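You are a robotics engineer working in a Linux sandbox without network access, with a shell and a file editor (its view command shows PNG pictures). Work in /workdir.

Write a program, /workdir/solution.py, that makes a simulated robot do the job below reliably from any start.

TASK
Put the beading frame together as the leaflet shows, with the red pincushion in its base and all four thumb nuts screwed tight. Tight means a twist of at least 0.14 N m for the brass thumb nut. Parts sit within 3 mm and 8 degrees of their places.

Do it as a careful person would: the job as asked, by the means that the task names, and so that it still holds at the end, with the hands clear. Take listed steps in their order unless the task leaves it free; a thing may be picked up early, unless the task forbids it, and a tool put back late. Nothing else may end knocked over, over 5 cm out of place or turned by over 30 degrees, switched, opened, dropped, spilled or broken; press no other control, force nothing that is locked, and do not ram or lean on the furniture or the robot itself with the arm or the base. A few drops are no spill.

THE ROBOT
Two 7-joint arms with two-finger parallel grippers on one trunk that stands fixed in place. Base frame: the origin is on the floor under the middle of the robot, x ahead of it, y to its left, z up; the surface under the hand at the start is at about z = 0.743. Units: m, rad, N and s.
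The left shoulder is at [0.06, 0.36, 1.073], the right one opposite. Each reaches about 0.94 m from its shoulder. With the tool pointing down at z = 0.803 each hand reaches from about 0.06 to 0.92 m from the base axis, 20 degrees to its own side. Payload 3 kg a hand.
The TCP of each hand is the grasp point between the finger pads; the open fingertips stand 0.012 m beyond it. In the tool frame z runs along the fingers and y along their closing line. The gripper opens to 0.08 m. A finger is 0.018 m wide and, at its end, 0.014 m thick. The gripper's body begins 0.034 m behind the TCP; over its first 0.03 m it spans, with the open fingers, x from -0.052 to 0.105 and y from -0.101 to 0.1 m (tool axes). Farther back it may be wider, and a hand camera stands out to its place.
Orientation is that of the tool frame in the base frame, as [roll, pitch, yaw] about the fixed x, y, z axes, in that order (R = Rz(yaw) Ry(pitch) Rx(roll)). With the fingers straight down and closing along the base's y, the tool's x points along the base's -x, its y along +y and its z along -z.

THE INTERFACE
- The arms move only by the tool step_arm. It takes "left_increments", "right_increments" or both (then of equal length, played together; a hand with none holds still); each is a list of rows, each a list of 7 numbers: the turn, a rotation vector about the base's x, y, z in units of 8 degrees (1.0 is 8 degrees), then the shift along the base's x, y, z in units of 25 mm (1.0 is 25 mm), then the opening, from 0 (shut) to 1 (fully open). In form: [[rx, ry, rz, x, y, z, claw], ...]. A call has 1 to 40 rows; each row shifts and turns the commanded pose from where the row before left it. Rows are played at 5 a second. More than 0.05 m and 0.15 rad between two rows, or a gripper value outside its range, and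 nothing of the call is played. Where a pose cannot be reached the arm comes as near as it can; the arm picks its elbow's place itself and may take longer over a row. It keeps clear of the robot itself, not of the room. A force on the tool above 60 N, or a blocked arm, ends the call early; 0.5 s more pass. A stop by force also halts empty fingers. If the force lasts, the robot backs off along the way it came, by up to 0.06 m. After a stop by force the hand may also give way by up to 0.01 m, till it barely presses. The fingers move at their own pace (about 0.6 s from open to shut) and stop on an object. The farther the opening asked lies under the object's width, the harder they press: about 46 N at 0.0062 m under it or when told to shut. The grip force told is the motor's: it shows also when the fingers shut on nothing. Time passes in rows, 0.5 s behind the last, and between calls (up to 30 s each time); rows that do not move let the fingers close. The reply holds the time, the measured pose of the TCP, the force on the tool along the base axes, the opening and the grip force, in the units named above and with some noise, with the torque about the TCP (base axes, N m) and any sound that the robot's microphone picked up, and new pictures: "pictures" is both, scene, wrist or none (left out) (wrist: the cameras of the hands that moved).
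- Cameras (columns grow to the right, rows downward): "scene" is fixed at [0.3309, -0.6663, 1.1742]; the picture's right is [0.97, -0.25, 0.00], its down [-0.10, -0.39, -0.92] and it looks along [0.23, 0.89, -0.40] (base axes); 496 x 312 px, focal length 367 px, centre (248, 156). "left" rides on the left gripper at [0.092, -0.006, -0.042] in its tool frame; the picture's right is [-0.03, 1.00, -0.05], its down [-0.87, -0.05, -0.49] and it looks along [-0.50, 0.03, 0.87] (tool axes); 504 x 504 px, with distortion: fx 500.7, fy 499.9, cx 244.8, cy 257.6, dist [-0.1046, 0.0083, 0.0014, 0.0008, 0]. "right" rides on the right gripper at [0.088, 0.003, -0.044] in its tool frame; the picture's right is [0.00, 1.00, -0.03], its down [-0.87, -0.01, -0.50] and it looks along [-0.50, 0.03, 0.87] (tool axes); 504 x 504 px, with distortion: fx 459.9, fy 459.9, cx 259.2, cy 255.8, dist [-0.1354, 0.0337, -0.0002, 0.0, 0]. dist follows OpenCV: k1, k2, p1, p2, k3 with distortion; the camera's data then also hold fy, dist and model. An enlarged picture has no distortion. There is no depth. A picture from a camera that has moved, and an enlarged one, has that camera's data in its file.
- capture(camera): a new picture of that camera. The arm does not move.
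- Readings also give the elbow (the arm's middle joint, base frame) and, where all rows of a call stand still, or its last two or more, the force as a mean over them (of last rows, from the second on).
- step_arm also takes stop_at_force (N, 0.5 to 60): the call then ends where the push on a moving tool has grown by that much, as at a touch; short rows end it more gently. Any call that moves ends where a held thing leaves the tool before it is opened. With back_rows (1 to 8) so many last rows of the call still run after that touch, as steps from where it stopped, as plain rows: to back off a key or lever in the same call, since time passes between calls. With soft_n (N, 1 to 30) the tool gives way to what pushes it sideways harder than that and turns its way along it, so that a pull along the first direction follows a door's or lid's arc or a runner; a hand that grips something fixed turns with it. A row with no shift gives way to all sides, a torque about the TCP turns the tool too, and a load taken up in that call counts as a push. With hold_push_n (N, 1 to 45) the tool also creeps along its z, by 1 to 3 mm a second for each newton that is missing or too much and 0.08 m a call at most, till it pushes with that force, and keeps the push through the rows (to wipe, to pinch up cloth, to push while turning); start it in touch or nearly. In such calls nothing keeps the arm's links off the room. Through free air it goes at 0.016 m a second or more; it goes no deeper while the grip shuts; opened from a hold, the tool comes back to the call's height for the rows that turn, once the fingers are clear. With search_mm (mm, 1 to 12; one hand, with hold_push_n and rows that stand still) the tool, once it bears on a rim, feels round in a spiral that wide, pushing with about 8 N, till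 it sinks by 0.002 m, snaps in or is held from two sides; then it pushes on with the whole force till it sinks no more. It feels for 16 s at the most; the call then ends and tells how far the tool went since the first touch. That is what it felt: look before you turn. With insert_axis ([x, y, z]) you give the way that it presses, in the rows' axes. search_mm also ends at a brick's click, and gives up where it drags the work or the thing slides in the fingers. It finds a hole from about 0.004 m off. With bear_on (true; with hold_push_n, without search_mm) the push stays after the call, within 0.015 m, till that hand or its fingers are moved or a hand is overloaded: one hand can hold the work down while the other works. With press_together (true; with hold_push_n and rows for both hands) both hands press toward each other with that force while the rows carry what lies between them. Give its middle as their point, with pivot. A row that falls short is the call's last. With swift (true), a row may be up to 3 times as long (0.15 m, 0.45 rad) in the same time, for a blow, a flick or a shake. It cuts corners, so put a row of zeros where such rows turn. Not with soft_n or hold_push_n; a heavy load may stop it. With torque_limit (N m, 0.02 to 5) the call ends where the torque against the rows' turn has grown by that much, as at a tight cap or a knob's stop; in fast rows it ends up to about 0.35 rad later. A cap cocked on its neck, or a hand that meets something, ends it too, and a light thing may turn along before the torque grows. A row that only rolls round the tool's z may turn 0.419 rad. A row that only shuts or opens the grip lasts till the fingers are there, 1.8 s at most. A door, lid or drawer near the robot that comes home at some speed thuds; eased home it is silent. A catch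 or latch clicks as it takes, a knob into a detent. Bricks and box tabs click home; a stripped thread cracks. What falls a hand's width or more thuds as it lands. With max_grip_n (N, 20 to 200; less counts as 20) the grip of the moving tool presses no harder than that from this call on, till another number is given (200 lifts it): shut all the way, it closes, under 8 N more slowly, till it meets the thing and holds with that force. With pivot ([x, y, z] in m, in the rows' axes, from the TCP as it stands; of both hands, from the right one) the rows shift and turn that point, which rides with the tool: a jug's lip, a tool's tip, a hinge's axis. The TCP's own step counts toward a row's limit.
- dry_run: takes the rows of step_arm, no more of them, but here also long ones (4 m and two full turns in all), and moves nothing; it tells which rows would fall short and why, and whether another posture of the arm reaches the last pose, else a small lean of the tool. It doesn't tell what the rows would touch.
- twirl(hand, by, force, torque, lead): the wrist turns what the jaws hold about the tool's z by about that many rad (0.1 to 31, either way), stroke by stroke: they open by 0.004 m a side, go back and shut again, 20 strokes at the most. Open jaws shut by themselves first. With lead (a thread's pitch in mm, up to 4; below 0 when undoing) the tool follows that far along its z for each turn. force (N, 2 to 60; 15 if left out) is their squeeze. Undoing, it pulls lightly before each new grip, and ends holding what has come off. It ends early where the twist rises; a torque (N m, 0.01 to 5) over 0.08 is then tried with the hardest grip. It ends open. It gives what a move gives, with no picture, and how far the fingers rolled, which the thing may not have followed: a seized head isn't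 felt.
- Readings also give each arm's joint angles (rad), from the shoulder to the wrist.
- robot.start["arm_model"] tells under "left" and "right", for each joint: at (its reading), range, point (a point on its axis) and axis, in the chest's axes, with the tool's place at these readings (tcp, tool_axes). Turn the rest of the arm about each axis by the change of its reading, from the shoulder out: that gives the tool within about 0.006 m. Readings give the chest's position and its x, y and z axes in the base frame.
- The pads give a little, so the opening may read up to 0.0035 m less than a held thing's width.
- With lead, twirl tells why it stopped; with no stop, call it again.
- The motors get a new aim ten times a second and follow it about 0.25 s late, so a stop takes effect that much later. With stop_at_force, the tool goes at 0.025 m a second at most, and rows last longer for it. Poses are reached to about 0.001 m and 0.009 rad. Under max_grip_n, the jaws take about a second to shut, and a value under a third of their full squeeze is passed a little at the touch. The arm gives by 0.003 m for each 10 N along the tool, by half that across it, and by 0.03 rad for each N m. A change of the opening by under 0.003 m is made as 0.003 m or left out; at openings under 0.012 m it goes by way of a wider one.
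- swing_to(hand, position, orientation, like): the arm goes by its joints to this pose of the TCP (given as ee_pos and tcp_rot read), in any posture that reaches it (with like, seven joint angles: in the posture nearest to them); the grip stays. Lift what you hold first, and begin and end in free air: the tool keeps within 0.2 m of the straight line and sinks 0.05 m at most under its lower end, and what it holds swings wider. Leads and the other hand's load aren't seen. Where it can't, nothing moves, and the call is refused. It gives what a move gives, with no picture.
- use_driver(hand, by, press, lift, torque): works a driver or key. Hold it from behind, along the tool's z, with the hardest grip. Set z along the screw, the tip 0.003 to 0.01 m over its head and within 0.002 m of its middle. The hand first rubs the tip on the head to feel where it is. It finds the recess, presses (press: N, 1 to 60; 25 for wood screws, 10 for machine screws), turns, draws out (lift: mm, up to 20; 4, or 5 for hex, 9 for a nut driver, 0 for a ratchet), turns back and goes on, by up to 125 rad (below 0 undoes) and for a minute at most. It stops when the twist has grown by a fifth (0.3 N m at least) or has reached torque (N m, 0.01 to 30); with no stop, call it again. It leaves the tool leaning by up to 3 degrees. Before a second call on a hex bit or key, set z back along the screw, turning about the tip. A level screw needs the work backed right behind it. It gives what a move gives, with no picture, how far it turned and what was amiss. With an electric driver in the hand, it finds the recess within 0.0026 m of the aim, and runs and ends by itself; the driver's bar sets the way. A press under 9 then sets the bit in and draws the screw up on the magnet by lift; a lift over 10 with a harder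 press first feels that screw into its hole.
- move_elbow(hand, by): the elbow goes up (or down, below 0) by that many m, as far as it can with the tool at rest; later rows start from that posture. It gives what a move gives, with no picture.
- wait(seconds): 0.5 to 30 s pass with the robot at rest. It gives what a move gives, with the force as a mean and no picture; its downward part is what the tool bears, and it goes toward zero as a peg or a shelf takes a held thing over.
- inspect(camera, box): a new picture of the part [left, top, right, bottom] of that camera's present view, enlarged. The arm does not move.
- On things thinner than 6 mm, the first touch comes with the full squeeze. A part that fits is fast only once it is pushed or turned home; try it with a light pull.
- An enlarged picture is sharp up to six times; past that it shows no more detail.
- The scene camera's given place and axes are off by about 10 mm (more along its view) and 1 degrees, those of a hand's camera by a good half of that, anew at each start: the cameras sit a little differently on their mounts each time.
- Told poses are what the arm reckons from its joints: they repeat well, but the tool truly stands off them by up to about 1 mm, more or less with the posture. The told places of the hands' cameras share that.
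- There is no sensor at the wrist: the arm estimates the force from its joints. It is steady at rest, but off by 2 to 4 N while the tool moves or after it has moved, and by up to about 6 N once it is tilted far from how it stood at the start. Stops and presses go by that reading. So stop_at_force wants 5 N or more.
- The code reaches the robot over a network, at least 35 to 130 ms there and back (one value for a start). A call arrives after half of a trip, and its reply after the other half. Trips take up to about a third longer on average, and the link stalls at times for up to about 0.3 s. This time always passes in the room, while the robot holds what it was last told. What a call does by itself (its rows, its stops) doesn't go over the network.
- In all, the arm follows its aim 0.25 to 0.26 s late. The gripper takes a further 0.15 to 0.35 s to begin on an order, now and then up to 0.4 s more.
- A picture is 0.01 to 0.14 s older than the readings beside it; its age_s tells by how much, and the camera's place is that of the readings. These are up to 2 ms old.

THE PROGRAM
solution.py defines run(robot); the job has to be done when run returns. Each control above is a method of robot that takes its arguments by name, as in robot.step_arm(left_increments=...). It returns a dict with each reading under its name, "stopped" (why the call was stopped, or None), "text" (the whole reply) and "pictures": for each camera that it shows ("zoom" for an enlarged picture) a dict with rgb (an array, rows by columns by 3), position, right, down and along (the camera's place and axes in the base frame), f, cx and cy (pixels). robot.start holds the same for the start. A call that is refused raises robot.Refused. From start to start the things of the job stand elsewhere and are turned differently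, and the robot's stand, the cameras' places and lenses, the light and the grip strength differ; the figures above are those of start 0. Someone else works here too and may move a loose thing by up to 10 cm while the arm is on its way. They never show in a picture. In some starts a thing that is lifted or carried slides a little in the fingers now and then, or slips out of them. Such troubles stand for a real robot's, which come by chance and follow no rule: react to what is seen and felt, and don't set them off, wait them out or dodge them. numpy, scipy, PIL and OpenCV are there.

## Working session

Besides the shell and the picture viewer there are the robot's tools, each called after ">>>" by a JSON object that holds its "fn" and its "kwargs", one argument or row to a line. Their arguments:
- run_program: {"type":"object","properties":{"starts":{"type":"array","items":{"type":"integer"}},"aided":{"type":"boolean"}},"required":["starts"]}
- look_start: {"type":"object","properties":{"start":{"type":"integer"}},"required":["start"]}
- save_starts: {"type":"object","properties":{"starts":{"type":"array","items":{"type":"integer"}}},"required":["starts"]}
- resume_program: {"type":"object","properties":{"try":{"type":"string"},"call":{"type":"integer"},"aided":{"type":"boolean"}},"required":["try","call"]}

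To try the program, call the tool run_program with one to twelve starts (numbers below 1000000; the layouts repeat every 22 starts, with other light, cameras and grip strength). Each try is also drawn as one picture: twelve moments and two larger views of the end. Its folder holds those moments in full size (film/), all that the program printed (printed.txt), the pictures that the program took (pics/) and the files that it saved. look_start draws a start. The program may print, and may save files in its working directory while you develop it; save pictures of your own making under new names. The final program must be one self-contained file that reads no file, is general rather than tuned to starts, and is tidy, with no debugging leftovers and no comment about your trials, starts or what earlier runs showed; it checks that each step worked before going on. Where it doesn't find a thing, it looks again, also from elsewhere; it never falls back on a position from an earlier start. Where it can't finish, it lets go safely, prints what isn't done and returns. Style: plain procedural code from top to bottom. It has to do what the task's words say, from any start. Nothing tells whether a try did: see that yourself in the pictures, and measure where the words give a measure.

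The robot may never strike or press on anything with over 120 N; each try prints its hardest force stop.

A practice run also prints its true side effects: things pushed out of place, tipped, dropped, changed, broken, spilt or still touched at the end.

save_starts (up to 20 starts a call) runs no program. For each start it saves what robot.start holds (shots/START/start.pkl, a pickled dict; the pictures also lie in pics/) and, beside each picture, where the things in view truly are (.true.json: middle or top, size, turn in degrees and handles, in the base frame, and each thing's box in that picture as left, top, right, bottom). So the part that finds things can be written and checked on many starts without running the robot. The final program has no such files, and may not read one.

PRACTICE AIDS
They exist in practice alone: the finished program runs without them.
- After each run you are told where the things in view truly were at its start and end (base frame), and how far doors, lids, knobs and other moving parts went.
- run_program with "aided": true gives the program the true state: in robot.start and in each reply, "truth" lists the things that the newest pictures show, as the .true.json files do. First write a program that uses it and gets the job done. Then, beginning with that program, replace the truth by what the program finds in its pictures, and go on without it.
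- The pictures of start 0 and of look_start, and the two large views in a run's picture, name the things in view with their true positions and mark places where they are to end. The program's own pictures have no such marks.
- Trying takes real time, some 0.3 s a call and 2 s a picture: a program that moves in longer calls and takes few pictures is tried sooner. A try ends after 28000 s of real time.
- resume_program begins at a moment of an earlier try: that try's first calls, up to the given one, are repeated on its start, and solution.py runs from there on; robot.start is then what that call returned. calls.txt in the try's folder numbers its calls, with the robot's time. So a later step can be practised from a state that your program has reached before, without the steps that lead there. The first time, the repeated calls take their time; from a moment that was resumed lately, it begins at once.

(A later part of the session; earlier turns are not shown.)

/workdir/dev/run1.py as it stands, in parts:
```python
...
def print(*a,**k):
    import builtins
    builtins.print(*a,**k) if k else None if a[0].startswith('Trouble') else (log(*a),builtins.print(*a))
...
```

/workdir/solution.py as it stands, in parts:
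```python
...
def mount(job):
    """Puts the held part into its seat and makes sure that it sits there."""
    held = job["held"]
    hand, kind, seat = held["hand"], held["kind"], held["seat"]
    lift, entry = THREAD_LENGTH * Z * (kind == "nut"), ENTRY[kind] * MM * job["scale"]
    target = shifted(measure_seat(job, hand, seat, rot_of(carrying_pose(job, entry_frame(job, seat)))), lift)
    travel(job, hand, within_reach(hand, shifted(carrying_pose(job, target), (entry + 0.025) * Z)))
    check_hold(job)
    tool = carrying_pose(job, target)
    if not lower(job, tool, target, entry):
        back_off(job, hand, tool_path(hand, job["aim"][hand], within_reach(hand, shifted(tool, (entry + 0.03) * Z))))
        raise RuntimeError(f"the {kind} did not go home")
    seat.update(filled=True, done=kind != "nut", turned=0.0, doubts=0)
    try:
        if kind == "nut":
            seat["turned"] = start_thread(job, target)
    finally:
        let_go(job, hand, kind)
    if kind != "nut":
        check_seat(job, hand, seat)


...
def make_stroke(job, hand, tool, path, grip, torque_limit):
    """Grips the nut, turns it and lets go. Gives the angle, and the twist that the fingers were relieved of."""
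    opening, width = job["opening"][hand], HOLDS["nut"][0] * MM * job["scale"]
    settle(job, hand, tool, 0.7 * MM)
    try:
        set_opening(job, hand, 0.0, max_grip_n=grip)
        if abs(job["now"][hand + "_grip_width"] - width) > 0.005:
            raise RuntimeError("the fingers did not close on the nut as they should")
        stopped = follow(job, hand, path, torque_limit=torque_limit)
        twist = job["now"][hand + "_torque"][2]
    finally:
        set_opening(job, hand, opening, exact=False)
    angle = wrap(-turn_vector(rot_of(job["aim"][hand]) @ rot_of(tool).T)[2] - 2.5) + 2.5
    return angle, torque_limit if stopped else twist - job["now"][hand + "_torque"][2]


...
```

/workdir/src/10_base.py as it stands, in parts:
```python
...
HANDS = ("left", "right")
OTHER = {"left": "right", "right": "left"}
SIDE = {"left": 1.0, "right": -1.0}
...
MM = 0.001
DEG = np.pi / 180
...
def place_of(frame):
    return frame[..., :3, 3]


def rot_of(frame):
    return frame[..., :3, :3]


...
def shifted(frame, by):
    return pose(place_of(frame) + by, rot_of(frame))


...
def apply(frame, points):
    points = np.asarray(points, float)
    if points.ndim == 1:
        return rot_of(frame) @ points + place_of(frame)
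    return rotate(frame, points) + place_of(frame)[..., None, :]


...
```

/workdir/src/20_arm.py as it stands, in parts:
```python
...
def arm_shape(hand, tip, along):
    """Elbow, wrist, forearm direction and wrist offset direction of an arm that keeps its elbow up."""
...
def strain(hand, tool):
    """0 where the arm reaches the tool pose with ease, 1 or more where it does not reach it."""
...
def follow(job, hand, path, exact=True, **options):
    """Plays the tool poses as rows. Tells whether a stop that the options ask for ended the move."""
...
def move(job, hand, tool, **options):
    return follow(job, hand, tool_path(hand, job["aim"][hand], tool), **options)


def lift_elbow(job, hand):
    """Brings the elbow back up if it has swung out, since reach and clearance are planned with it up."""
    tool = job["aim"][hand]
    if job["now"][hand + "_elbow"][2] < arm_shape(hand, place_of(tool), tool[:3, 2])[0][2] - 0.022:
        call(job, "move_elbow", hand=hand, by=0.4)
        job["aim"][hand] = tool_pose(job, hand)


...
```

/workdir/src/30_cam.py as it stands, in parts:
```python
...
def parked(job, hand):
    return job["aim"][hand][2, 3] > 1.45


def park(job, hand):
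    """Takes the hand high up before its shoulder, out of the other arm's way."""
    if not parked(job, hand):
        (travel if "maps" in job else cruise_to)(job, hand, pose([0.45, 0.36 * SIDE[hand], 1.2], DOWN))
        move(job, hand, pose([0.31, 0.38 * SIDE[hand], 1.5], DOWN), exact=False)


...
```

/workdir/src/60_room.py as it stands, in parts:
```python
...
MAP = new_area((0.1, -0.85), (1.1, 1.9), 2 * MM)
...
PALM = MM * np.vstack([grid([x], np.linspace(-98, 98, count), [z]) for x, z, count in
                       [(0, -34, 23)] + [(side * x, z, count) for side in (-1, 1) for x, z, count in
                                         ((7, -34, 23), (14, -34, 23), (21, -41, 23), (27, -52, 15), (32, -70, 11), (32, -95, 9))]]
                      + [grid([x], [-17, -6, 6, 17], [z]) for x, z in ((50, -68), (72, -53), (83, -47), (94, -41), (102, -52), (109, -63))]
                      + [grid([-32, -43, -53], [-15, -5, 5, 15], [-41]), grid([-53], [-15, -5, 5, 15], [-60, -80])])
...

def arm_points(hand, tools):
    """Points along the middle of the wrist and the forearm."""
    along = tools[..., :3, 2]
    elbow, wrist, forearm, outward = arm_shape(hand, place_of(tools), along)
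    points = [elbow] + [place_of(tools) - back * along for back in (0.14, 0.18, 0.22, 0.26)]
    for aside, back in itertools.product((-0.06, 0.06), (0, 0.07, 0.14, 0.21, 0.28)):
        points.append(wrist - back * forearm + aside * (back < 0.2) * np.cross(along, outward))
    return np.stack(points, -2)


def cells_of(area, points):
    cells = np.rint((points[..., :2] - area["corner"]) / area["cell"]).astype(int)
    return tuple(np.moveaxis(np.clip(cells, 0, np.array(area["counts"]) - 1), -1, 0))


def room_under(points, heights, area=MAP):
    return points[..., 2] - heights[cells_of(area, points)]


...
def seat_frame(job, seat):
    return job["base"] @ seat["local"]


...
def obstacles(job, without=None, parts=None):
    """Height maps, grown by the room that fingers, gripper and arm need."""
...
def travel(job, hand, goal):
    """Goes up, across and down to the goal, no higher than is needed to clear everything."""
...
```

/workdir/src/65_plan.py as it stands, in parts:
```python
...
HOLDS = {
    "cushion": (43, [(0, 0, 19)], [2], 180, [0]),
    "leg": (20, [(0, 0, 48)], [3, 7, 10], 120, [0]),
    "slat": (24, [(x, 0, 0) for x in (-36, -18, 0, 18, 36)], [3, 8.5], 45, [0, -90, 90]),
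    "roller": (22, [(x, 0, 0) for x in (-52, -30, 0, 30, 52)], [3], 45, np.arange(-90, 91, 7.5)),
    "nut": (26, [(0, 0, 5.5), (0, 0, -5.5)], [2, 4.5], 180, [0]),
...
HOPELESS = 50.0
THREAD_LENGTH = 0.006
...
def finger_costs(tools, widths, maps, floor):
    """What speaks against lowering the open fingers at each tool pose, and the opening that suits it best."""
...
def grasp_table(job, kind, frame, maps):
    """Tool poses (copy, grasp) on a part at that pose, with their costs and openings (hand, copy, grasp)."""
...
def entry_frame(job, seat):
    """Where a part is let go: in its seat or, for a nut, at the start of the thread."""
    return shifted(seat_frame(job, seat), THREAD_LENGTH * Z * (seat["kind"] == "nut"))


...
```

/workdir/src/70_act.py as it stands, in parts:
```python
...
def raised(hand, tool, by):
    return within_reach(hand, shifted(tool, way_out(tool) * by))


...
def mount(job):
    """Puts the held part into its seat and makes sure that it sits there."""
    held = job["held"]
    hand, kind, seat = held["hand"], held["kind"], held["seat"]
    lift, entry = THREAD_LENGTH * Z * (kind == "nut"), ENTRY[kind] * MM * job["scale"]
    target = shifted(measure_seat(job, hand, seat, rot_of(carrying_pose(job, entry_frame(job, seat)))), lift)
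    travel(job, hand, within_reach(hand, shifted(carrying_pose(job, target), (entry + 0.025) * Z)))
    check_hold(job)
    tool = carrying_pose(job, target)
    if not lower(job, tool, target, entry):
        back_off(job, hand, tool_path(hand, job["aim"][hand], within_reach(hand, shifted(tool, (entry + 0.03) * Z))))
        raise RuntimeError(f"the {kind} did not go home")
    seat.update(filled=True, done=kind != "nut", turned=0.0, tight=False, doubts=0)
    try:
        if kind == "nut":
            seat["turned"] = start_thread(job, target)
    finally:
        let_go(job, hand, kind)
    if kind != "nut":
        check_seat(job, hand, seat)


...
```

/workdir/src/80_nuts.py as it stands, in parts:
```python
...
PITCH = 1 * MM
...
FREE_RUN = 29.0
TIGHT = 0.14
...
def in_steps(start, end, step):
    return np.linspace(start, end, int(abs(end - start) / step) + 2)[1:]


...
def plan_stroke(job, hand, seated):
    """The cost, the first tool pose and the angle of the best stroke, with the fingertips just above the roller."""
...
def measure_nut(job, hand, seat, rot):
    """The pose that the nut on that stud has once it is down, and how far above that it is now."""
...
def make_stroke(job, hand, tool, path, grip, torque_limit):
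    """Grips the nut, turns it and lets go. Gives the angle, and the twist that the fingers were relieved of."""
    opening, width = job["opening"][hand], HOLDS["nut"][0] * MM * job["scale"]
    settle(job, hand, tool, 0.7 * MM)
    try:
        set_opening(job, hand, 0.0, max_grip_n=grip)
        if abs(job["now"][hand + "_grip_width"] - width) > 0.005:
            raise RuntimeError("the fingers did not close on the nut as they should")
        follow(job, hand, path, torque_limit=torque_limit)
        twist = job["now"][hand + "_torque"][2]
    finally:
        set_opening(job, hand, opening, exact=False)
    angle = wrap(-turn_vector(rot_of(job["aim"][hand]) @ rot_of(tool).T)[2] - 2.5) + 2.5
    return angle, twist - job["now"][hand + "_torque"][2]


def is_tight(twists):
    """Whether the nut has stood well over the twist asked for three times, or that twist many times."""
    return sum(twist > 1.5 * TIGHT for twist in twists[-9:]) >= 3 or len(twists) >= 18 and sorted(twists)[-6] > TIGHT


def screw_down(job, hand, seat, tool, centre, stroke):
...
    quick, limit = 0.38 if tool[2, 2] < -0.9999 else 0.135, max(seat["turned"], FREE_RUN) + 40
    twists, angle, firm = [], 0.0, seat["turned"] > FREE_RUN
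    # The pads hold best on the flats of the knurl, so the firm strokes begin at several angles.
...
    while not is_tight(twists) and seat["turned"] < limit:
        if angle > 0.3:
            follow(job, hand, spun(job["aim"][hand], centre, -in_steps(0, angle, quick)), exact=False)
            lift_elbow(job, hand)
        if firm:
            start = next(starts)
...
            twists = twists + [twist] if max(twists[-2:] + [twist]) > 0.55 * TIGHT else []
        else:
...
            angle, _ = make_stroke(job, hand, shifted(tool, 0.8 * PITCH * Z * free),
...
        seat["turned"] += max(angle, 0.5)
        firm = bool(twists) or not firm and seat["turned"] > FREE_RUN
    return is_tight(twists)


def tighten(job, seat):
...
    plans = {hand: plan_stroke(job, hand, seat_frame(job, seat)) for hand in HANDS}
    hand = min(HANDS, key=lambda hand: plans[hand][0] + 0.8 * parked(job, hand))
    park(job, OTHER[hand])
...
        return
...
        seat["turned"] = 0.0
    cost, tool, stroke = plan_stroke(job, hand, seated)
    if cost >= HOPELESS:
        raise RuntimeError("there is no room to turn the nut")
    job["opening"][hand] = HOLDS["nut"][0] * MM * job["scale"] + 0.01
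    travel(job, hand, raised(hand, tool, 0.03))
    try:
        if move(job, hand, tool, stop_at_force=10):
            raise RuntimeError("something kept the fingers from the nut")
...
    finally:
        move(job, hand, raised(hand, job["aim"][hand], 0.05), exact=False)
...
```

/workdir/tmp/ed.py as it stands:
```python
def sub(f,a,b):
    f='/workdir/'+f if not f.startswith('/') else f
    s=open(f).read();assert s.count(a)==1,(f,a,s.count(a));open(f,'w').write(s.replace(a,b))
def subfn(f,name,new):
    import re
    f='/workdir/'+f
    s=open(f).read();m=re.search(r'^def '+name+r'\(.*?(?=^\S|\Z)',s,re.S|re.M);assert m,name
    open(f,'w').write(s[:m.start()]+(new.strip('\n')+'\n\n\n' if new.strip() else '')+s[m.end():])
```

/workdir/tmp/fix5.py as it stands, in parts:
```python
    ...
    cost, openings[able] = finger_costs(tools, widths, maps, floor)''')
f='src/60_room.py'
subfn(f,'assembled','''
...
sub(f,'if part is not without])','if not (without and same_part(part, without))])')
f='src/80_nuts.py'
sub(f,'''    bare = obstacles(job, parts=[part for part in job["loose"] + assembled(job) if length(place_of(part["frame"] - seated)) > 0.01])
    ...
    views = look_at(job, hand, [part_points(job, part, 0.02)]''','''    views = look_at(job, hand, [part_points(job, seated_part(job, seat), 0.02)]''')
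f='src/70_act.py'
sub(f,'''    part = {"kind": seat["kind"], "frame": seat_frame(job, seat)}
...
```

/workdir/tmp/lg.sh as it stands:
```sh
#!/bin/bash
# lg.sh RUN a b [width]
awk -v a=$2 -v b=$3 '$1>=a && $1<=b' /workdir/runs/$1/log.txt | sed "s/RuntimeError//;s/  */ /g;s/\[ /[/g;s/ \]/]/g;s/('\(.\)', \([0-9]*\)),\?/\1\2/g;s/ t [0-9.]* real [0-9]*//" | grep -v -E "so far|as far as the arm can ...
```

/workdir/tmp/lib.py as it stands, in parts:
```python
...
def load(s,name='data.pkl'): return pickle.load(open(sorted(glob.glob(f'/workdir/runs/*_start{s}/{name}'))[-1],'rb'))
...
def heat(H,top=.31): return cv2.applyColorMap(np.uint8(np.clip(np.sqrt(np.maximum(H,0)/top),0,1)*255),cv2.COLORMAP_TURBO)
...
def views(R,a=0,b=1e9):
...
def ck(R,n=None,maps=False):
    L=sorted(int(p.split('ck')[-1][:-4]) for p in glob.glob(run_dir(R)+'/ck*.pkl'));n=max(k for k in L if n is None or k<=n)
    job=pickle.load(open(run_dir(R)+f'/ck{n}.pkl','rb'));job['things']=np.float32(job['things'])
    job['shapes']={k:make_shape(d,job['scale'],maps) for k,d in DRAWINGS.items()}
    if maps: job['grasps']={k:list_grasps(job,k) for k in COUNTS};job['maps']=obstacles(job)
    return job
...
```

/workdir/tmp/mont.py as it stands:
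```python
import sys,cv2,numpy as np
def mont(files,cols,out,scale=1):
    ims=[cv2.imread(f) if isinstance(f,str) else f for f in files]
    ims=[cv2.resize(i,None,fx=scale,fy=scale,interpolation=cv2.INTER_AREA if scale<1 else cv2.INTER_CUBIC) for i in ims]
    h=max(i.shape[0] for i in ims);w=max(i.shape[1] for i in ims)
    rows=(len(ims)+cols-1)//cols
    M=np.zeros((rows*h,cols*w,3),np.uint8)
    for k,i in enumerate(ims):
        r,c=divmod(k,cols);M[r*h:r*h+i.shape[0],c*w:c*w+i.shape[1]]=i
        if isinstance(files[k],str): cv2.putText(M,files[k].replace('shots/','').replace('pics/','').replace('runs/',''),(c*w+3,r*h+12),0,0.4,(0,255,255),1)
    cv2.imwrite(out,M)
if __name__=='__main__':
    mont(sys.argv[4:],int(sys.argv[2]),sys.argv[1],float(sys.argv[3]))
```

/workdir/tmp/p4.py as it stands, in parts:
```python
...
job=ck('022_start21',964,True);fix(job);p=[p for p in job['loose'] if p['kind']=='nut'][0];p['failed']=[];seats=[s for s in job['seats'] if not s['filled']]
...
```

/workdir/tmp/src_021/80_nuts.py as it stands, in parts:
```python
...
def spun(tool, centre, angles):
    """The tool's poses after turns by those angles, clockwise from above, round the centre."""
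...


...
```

```bash
cd /workdir/tmp && python3 - <<'EOF'
from ed import *
F='src/80_nuts.py'
sub(F,'''        stopped = follow(job, hand, path, torque_limit=torque_limit)
''','''        follow(job, hand, path, torque_limit=torque_limit)
''')
sub(F,'''    return angle, torque_limit if stopped else twist - job["now"][hand + "_torque"][2]
''','''    return angle, twist - job["now"][hand + "_torque"][2]
''')
subfn(F,'screw_down','''def screw_down(job, hand, seat, tool, centre, stroke):
    """Long strokes with a light grip, and short firm ones that try the twist and press the loose base down meanwhile."""
    quick, limit = 0.38 if tool[2, 2] < -0.9999 else 0.135, max(seat["turned"], FREE_RUN) + 40
    twists, angle, firm = [], 0.0, seat["turned"] > FREE_RUN
    # The pads hold best on the flats of the knurl, so the firm strokes begin at several angles.
    starts = itertools.cycle(spun(shifted(tool, 0.0015 * Z), centre, (0, 0.115, 0.23)))
    while not is_tight(twists) and seat["turned"] < limit:
        if angle > 0.3:
            follow(job, hand, spun(job["aim"][hand], centre, -in_steps(0, angle, quick)), exact=False)
            lift_elbow(job, hand)
        if firm:
            start = next(starts)
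            angle, twist = make_stroke(job, hand, start, spun(shifted(start, -0.003 * Z), centre, in_steps(0, 0.14, 0.013)), 200, 0.3)
            twists = twists + [twist] if max(twists[-2:] + [twist]) > 0.55 * TIGHT else []
        else:
            free = seat["turned"] + stroke < FREE_RUN
            angle, _ = make_stroke(job, hand, shifted(tool, 0.8 * PITCH * Z * free),
                                   spun(tool, centre, in_steps(0, stroke, quick if free else 0.135)), 20, 0.45 if free else 0.27)
        seat["turned"] += max(angle, 0.5)
        firm = bool(twists) or not firm and seat["turned"] > FREE_RUN
    return is_tight(twists)
''')
subfn(F,'tighten','''def tighten(job, seat):
    """Screws a started nut down. It is done once it has stood the twist and is then seen to be down."""
    plans = {hand: plan_stroke(job, hand, seat_frame(job, seat)) for hand in HANDS}
    hand = min(HANDS, key=lambda hand: plans[hand][0] + 0.8 * parked(job, hand))
    park(job, OTHER[hand])
    seated, gap = measure_nut(job, hand, seat, rot_of(plans[hand][1]))
    if seat["tight"]:
        seat.update(done=gap < 0.0027, tight=False)
        if not seat["done"]:
            raise RuntimeError("the nut binds before it is down")
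        return
    if seat["turned"] > FREE_RUN and gap > 0.7 * THREAD_LENGTH:
        seat["turned"] = 0.0
    cost, tool, stroke = plan_stroke(job, hand, seated)
    if cost >= HOPELESS:
        raise RuntimeError("there is no room to turn the nut")
    job["opening"][hand] = HOLDS["nut"][0] * MM * job["scale"] + 0.01
    travel(job, hand, raised(hand, tool, 0.03))
    try:
        if move(job, hand, tool, stop_at_force=10):
            raise RuntimeError("something kept the fingers from the nut")
        seat["tight"] = screw_down(job, hand, seat, tool, place_of(seated), stroke)
    finally:
        move(job, hand, raised(hand, job["aim"][hand], 0.05), exact=False)
    if not seat["tight"]:
        raise RuntimeError("the nut has not become tight")
''')
sub('src/70_act.py','turned=0.0, doubts=0)','turned=0.0, tight=False, doubts=0)')
EOF
cat p4.py | head -30; ./lg.sh 026_start7 190 450 140 | grep -v -E "hold|examine|lower"
```

```text
from lib import *
def fix(job):
    bare = job["things"] < job["table"] + 0.02
    job["things"][:int(np.median(bare.argmax(0)[bare.any(0)])) + 12] = job["table"];job['maps']=obstacles(job)
def chain(job,p,seats):
    for k in range(4):
        P=plan_next(job,[p],seats);print('  %s %.1f tilt %.0f'%(P['hand'],P['cost'],np.arccos(min(1,-P['tool'][2,2]))/DEG),[(place_of(f),round(np.arccos(f[2,2])/DEG)) for f in P['stopover'][:1]])
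        if not P['stopover']: return
        p['frame']=P['stopover'][1];p['failed']=[];job['maps']=obstacles(job)
for R,n,kind in(('022_start11',127,'cushion'),('022_start7',424,'leg')):
    job=ck(R,n,True);fix(job);p=[p for p in job['loose'] if p['kind']==kind][0];seats=[s for s in job['seats'] if s['kind']==kind and not s['filled']];print(R);chain(job,p,seats)
job=ck('022_start21',964,True);fix(job);p=[p for p in job['loose'] if p['kind']=='nut'][0];p['failed']=[];seats=[s for s in job['seats'] if not s['filled']]
P=plan_next(job,[p],seats);print(P['cost'],P['tool'][:3,1])
for a,b in((940,955),(970,983),(992,1004),(1013,1024)):
    V=list(views('022_start21',a,b).values())[-3:];c=middle_of(job,p);m=obstacles(job,p)
    m['close']=measure_relief(V,new_area(c[:2]-.06,(.12,.12),1.5*MM),job['table'],.045)
    T,C,O=grasp_table(job,'nut',p['frame'],m);print(' '.join('%.0f:%.1f'%(np.arctan2(T[k,0,1,1],T[k,0,0,1])/DEG,C[:,k].min()) for k in range(12)))
    Q=best_move(job,p,P['seat'],m,P['onward']);print('  %.1f'%Q['cost'],Q['tool'][:3,1],Q['tool'][:3,2],[round(np.arccos(f[2,2])/DEG) for f in Q['stopover']])
197 sits [1. 0.6 0.4] [0. 0. 1.8] 0.50
207 TAKE leg right [779.5 -151. 812.3] cost 5.6 tilt 0 open 33 stopover
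241 TAKE leg left [562.2 10.3 803.4] cost 2.3 tilt 30 open 33 
261 seat [901.3 97.3 760.7] [0.6 0.6 -0.5] [-0. -0. 0.] 0.56 0.86 tilt 30
281 sits [0.2 0.8 -0.5] [0.1 0.1 1.3] 0.53
296 TAKE leg right [762.2 -207.5 808.] cost 2.3 tilt 37 open 33 
314 seat [778.2 125. 761.4] [0.8 -0.1 0.3] [-0. 0. 0.] 0.40 0.61 tilt 38
333 sits [0.9 0.2 0.5] [0.1 0.1 1.7] 0.45
345 TAKE leg right [814. -218.6 809.1] cost 0.8 tilt 16 open 33 
362 seat [736.5 -54.8 762.2] [0.6 0.3 1.1] [-0. -0. 0.] 0.49 0.76 tilt 15
399 sits [0.7 0.2 0.3] [-0. 0.1 1.5] 0.54
446 stock [818. 21.1 761.1] 0.9732 [s89 s87 r80 r78 n69 n68 n66 n62]
446 TROUBLE ('the slat cannot be brought to its place')
```

```bash
cd /workdir/tmp && cat > p5.py <<'EOF'
from lib import *
def why(job,hand,tools,widths,maps,floor):
    tools=tools.reshape(-1,4,4);ok=(tools[:,2,2]<-.17)&(abs(tools[:,2,1])<.72);tools=tools[ok]
    s=strain(hand,tools);palm=apply(tools,PALM)
    f=finger_costs(tools,np.full(len(tools),widths),maps,floor)[0]
    r=[room_under(palm,maps['near parts']).min(-1),room_under(palm,maps['things']).min(-1),room_under(arm_points(hand,tools),maps['arm']).min(-1)]
    bad=np.maximum(s-.99,0)*20+np.minimum(f,8)+sum(np.minimum((np.maximum(w-x,0)/k)**2,20) for x,w,k in zip(r,(.003,.015,.025),(.002,.02,.02)))+1.5*(1+tools[:,2,2])+9*np.maximum(.77+tools[:,2,2],0)
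    for i in np.argsort(bad)[:2]: print('    ',hand,'bad %.1f strain %.2f fing %.1f parts %.0f things %.0f arm %.0f tilt %.0f'%(bad[i],s[i],f[i],*[x[i]*1e3 for x in r],np.arccos(min(1,-tools[i,2,2]))/DEG))
    return tools[bad.argmin()]
def draw(job,items,name):
    im=heat(np.maximum(job['things'],job['maps']['parts'])-job['table'])
    for h,T in items:
        for P,c in((apply(T,PALM),(255,255,255)),(arm_points(h,T),(255,0,255))):
            for i,j in zip(*cells_of(MAP,P)): cv2.circle(im,(int(j),int(i)),1 if len(P)>50 else 3,c,-1)
    return im[::-1,::-1][:,100:800]
if __name__=='__main__':
  ims=[]
  for R,n,kind in(('026_start7',399,'slat'),('026_start20',1010,'nut')):
    job=ck(R,n,True);print(R,job['wall']);items=[]
    G,W,_=job['grasps'][kind]
    for p in [p for p in job['loose'] if p['kind']==kind]+[{'kind':kind,'frame':entry_frame(job,s)} for s in job['seats'] if s['kind']==kind and not s['filled']]:
        m=obstacles(job,p);T,C,O=grasp_table(job,kind,p['frame'],m);print(' ',place_of(p['frame']),C.min((1,2)))
        if C.min()>=HOPELESS:
            for h in HANDS[:1] if kind=='slat' else HANDS[1:]: items.append((h,why(job,h,T,W[0],m,job['table'])))
    ims.append(draw(job,items,R))
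  cv2.imwrite('p5.png',cv2.resize(np.hstack(ims),None,fx=.8,fy=.8))
EOF
python3 p5.py
```

```text
026_start7 (array([0.82 , 0.602, 0.736]), array([0., 1., 0.]))
  [0.827 0.26  0.761] [50.12 50.12]
     left bad 8.9 strain 0.85 fing 0.6 parts 24 things 40 arm -33 tilt 8
     left bad 10.3 strain 0.85 fing 0.7 parts 19 things 35 arm -37 tilt 8
  [0.797 0.224 0.761] [50.12 50.12]
     left bad 20.3 strain 0.06 fing 0.3 parts 19 things 35 arm -134 tilt 7
     left bad 20.3 strain 0.04 fing 0.3 parts 19 things 35 arm -134 tilt 7
  [0.839 0.111 0.824] [ 0.406 50.12 ]
  [ 0.798 -0.069  0.824] [0.898 0.261]
026_start20 (array([0.683, 0.669, 0.747]), array([0., 1., 0.]))
  [ 0.901 -0.114  0.754] [50.08 50.08]
     right bad 14.4 strain 1.60 fing 0.0 parts 20 things 9 arm -3 tilt 33
     right bad 15.5 strain 1.17 fing 56.0 parts 0 things -10 arm 20 tilt 27
  [0.768 0.013 0.868] [0.199 0.21 ]
```

View /workdir/tmp/p5.png

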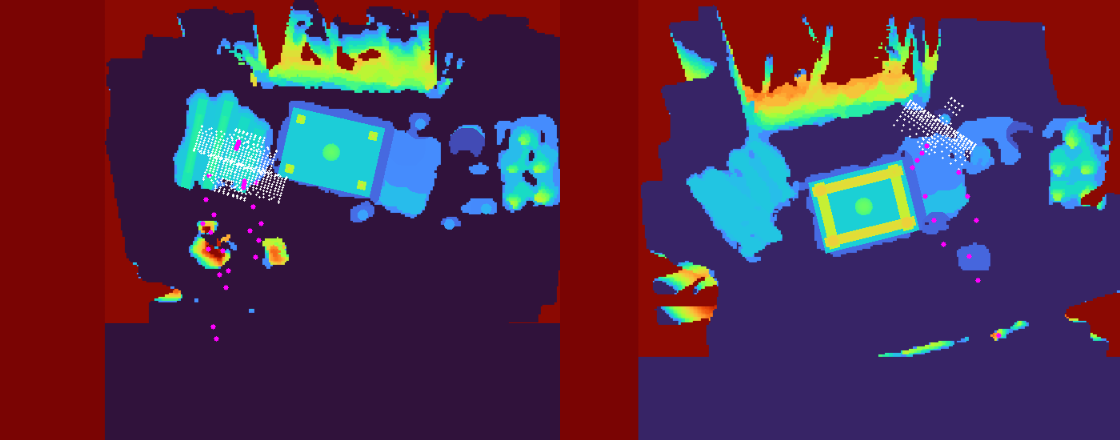

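```bash
cd /workdir/tmp && cat > s9.py <<'EOF'
import json,glob,sys,numpy as np
def things(S):
    out={}
    for f in glob.glob(f'/workdir/shots/{S}/**/*.true.json',recursive=True):
        d=json.load(open(f));d=d if isinstance(d,list) else d.get('things',d)
        for t in d: out[(t['name'],tuple(np.round(t.get('centre',t.get('middle',t.get('top'))),3)))]=t
    return out
if __name__=='__main__':
  for S in sys.argv[1:]:
    T=things(S);print(S,int(S)%22,' '.join('%s(%.2f,%.2f)'%(n.split()[0][:3]+n.split()[-1][:2],*c[:2]) for n,c in sorted(T) if any(k in n for k in('bottle','bar board','base','nut','pincush')) and 'nut board' not in n))
EOF
python3 s9.py 0 22 1 23 17 39 7 20
```

```text
0 0 branu(0.48,-0.14) branu(0.48,0.13) branu(0.54,-0.24) branu(0.71,-0.19) redpi(0.76,-0.07) sprbo(0.90,-0.24)
22 0 barbo(0.55,0.43) branu(0.48,-0.14) branu(0.48,0.13) branu(0.54,-0.24) branu(0.71,-0.19) redpi(0.76,-0.07)
1 1 barbo(0.55,0.50) branu(0.50,0.19) branu(0.52,0.13) branu(0.56,-0.15) branu(0.74,-0.04) redpi(0.41,-0.04)
23 1 barbo(0.55,0.50) beaba(0.65,0.24) branu(0.50,0.19) branu(0.52,0.13) branu(0.56,-0.15) branu(0.74,-0.04) redpi(0.41,-0.04)
17 17 
39 17 
7 7 branu(0.64,-0.27) branu(0.66,-0.06) branu(0.68,-0.37) branu(0.89,-0.20) glubo(0.57,0.16) redpi(0.83,-0.32) sprbo(0.59,0.31)
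20 20 barbo(0.70,0.37) beaba(0.68,0.09) branu(0.63,-0.10) branu(0.80,-0.19) branu(0.87,-0.31) branu(0.90,-0.11) redpi(0.55,-0.19) sprbo(0.46,0.49)
```

>>> {"fn": "save_starts", "kwargs": {
  "starts": [29,51,73,95,42,64,86]
}}

```text
shots/29: start.pkl, pics/000_scene.true.json, pics/000_right.true.json, pics/000_left.true.json
shots/51: start.pkl, pics/000_scene.true.json, pics/000_right.true.json, pics/000_left.true.json
shots/73: start.pkl, pics/000_scene.true.json, pics/000_right.true.json, pics/000_left.true.json
shots/95: start.pkl, pics/000_scene.true.json, pics/000_right.true.json, pics/000_left.true.json
shots/42: start.pkl, pics/000_scene.true.json, pics/000_right.true.json, pics/000_left.true.json
shots/64: start.pkl, pics/000_scene.true.json, pics/000_right.true.json, pics/000_left.true.json
shots/86: start.pkl, pics/000_scene.true.json, pics/000_right.true.json, pics/000_left.true.json
```

```bash
cd /workdir/tmp && python3 s9.py 29 51 73 95 42 64 86
```

```text
29 7 branu(0.64,-0.27) branu(0.66,-0.06) branu(0.68,-0.37) branu(0.89,-0.20) redpi(0.83,-0.32)
51 7 barbo(0.82,0.29) branu(0.64,-0.27) branu(0.66,-0.06) branu(0.68,-0.37) branu(0.89,-0.20) glubo(0.57,0.16) redpi(0.83,-0.32) sprbo(0.59,0.31)
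73 7 branu(0.64,-0.27) branu(0.66,-0.06) branu(0.68,-0.37) branu(0.89,-0.20) glubo(0.57,0.16) redpi(0.83,-0.32) sprbo(0.59,0.31)
95 7 branu(0.64,-0.27) branu(0.66,-0.06) branu(0.68,-0.36) branu(0.89,-0.20) glubo(0.57,0.16) redpi(0.83,-0.32) sprbo(0.59,0.31)
42 20 beaba(0.68,0.09) branu(0.63,-0.10) branu(0.80,-0.19) branu(0.87,-0.31) branu(0.90,-0.11) redpi(0.55,-0.19)
64 20 beaba(0.68,0.09) branu(0.63,-0.09) branu(0.80,-0.19) branu(0.87,-0.31) branu(0.90,-0.11) redpi(0.55,-0.19)
86 20 beaba(0.68,0.09) branu(0.63,-0.10) branu(0.80,-0.19) branu(0.87,-0.31) branu(0.90,-0.11) redpi(0.55,-0.19)
```

```bash
cd /workdir && ls runs/026_start7/film; python3 -c "
import pickle,numpy as np
np.set_printoptions(precision=3,suppress=True,linewidth=200)
s=pickle.load(open('shots/7/start.pkl','rb'))
for h in('left','right'):
    m=s['arm_model'][h];print(h,m.keys())
    for k in range(7): print(m['at'][k],m['range'][k],m['point'][k],m['axis'][k])
    print(m['tcp'],m['tool_axes'])
"; python3 tmp/s9.py 7 >/dev/null; cd tmp; python3 -c "
from s9 import *
for (n,c),t in things(7).items():
    if 'bottle' in n: print(t)
for (n,c),t in things(20).items():
    if 'leaf' in n: print(t)"
```

```text
00_0s.png
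01_38s.png
02_75s.png
03_128s.png
04_216s.png
05_303s.png
06_416s.png
07_577s.png
08_765s.png
09_943s.png
10_1103s.png
11_1283s.png
left dict_keys(['at', 'range', 'point', 'axis', 'slides', 'tcp', 'tool_axes'])
0.23736 [-2.86234, 2.86234] [0.06, 0.36, 0.0] [0.0, 0.0, -1.0]
-0.02269 [-1.72788, 1.72788] [0.06, 0.36, 0.0] [0.2351, 0.972, 0.0]
0.10001 [-2.86234, 2.86234] [0.053, 0.3617, 0.3159] [0.0221, -0.0053, -0.9997]
2.14379 [0.10472, 3.03687] [0.1309, 0.3344, 0.3178] [0.3309, 0.9437, 0.0023]
0.00384 [-2.86234, 2.86234] [0.4805, 0.2121, 0.1873] [-0.8047, 0.2809, 0.523]
1.02084 [-0.57596, 3.12414] [0.4805, 0.2121, 0.1873] [0.3291, 0.9443, -0.001]
0.3358 [-3.64774, 2.07694] [0.5636, 0.183, 0.0802] [0.0007, 0.0008, 1.0]
[0.5635, 0.183, -0.0198] [[-1.0, -0.0006, 0.0007], [-0.0006, 1.0, -0.0008], [-0.0007, -0.0008, -1.0]]
right dict_keys(['at', 'range', 'point', 'axis', 'slides', 'tcp', 'tool_axes'])
0.0082 [-2.86234, 2.86234] [0.06, -0.36, 0.0] [0.0, 0.0, 1.0]
-0.07959 [-1.72788, 1.72788] [0.06, -0.36, 0.0] [-0.0082, 1.0, 0.0]
0.00052 [-2.86234, 2.86234] [0.0349, -0.3602, 0.315] [-0.0795, -0.0006, 0.9968]
2.18986 [0.10472, 3.03687] [0.1171, -0.3595, 0.3216] [-0.0086, 1.0, 0.0]
-0.00035 [-2.86234, 2.86234] [0.4889, -0.3563, 0.195] [0.8579, 0.0074, -0.5138]
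1.03079 [-0.57596, 3.12414] [0.4889, -0.3563, 0.195] [-0.0088, 1.0, -0.0003]
0.0089 [-3.64774, 2.07694] [0.577, -0.3556, 0.0881] [0.0005, -0.0003, -1.0]
[0.577, -0.3556, -0.0119] [[-1.0, 0.0002, -0.0005], [0.0002, 1.0, -0.0003], [0.0005, -0.0003, -1.0]]
{'name': 'glue bottle', 'centre': [0.569, 0.159, 0.824], 'size': [0.066, 0.042, 0.175], 'yaw': 32.0, 'tilt': 0, 'foot_top_z': [0.736, 0.911], 'box': [153, 80, 245, 221]}
{'name': 'spray bottle', 'centre': [0.59, 0.308, 0.871], 'size': [0.111, 0.058, 0.27], 'yaw': -145.0, 'tilt': 0, 'foot_top_z': [0.736, 1.006], 'box': [334, 73, 520, 307]}
```

View /workdir/runs/026_start7/film.png

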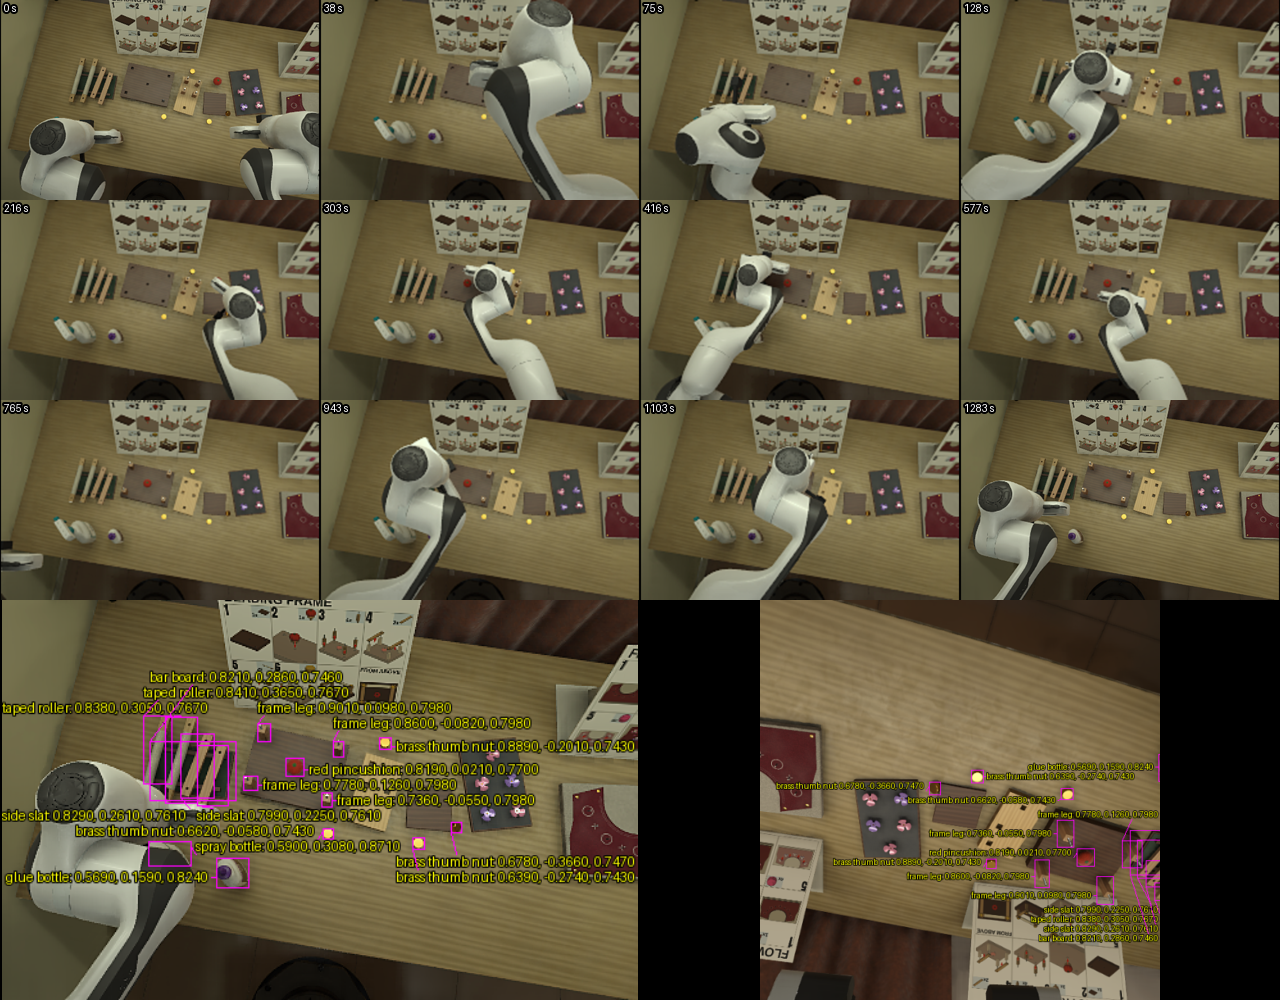

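```bash
cd /workdir/tmp && python3 - <<'EOF'
from ed import *
subfn('src/60_room.py','arm_points','''def arm_points(hand, tools):
    """The middles of balls that cover the wrist and the forearm, which bulges toward the robot's middle."""
    along = tools[..., :3, 2]
    elbow, wrist, forearm, outward = arm_shape(hand, place_of(tools), along)
    points = [place_of(tools) - back * along for back in (0.14, 0.18, 0.22, 0.25)] + [elbow]
    for back, aside, rise in ((0, 0.01, 0), (0, 0.067, 0), (0.06, 0.075, 0.01), (0.12, 0.07, 0.02), (0.18, 0.05, 0.01), (0.23, 0, 0), (0.3, 0, 0)):
        points.append(wrist - back * forearm + aside * SIDE[hand] * np.cross(along, outward) + rise * Z)
    return np.stack(points, -2)
''')
sub('tmp/p5.py',"np.maximum(s-.99,0)*20","np.maximum(s-1.1,0)*500")
sub('tmp/p5.py',"np.argsort(bad)[:2]","np.argsort(bad)[:8:2]")
EOF
python3 p5.py; cat p1.py | head -20; python3 p1.py 7 2>&1 | tail -3; cd ..; python3 tmp/p1.py 7 20 | cut -c1-900
```

```text
026_start7 (array([0.82 , 0.602, 0.736]), array([0., 1., 0.]))
  [0.827 0.26  0.761] [ 1.441 50.12 ]
  [0.797 0.224 0.761] [ 1.436 50.12 ]
  [0.839 0.111 0.824] [ 0.406 50.12 ]
  [ 0.798 -0.069  0.824] [0.898 0.261]
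026_start20 (array([0.683, 0.669, 0.747]), array([0., 1., 0.]))
  [ 0.901 -0.114  0.754] [50.08 50.08]
     right bad 31.7 strain 1.02 fing 56.4 parts -12 things -22 arm 48 tilt 34
     right bad 32.0 strain 0.95 fing 56.4 parts -14 things -24 arm 56 tilt 35
     right bad 32.4 strain 0.99 fing 56.7 parts -16 things -26 arm 50 tilt 35
     right bad 32.5 strain 0.96 fing 56.4 parts -16 things -26 arm 56 tilt 37
  [0.768 0.013 0.868] [0.199 0.21 ]
exec(open('/workdir/tmp/lib.py').read())
def prep(S):
    D,job=data(S);L=pickle.load(open(f'tmp/L{S}.pkl','rb'))
    job['loose']=[p for k in COUNTS for p in [p for p in L if p['kind']==k][:COUNTS[k]]]
    for n,c,vs in D['near']:
        if n=='nut':
            p=min(job['loose'],key=lambda p:length(middle_of(job,p)-c));p['frame']=examine(job,vs,'nut',p['frame'])[0];p['ok']=1
    for p in job['loose']:
        if p['kind']=='nut' and 'ok' not in p: p['frame']=pose(place_of(p['frame']))
        p['frame']=levelled(job,p['kind'],p['frame'])
    job['seats']=list_seats(job['scale']);job['held']=None
    if os.path.exists(f'tmp/M{S}.pkl'): job['things']=pickle.load(open(f'tmp/M{S}.pkl','rb'))
    else: map_things(job,D['survey']);pickle.dump(job['things'],open(f'tmp/M{S}.pkl','wb'))
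    job['grasps']={k:list_grasps(job,k) for k in COUNTS};job['maps']=obstacles(job)
    return D,job
def one(S):
    D,job=prep(S);o=f'{S}:';t=time.time()
    for it in range(5):
        P=plan_clearing(job)
        if not P: break
    raise self._value
FileNotFoundError: [Errno 2] No such file or directory: 'tmp/L7.pkl'
7: cR1.2/23 lR1.8/22 lR5.4/0> lL2.1/30 lL2.4/37 lR0.8/15 sL2.9/2 sL4.8/7> sR1.0/8 rL0.9/7 rR5.2/27 rL2.3/11 nR0.5/8 nL0.5/8 nR1.5/7 nR7.4/23> nL3.3/30 32s
20: cL0.2/0 lR1.4/15 lL1.0/30 lR0.8/0 lR1.4/8 sL0.4/7 sL0.4/8 rL0.5/1 rL0.4/3 nR0.5/8 nL0.5/8 nR1.0/15 nR2.9/38 8s
```

```bash
cd /workdir/tmp && sed -i 's/np.minimum(f,8)/f/' p5.py && python3 p5.py | tail -6; cat > p6.py <<'EOF'
from p5 import *
job=ck('026_start20',1010,True);p=[p for p in job['loose']][0];m=obstacles(job,p);G,W,_=job['grasps']['nut']
T=grasp_table(job,'nut',p['frame'],m)[0];T=why(job,'right',T,W[0],m,job['table'])
A=arm_points('right',T);print(np.c_[A,room_under(A,m['arm'])]);P=apply(T,PALM);r=room_under(P,m['things']);print(P[r.argmin()],r.min(),p['frame'][2,2])
im=draw(job,[('right',T)],'');V=views('026_start20',1010,1025);v=list(V.values())[0]
cv2.imwrite('p5.png',np.hstack([cv2.resize(im[:300,220:520],(500,500)),cv2.resize(bgr(v),(500,500))]))
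EOF
python3 p6.py | tail -13
```

```text
  [ 0.901 -0.114  0.754] [50.08 50.08]
     right bad 80.1 strain 1.02 fing 56.4 parts -12 things -22 arm 48 tilt 34
     right bad 80.4 strain 0.95 fing 56.4 parts -14 things -24 arm 56 tilt 35
     right bad 80.9 strain 0.96 fing 56.4 parts -16 things -26 arm 56 tilt 37
     right bad 81.1 strain 0.99 fing 56.7 parts -16 things -26 arm 50 tilt 35
  [0.768 0.013 0.868] [0.199 0.21 ]
[[ 0.817 -0.115  0.878  0.065]
 [ 0.795 -0.116  0.911  0.098]
 [ 0.772 -0.117  0.944  0.131]
 [ 0.756 -0.118  0.969  0.146]
 [ 0.372 -0.267  1.043  0.05 ]
 [ 0.714 -0.156  0.888  0.065]
 [ 0.688 -0.108  0.872  0.048]
 [ 0.637 -0.115  0.914  0.091]
 [ 0.592 -0.133  0.959  0.147]
 [ 0.554 -0.164  0.989  0.177]
 [ 0.538 -0.218  1.022  0.215]
 [ 0.483 -0.234  1.063  0.259]]
[ 0.795 -0.103  0.735] -0.022095327793100084 0.7633730290766498
```

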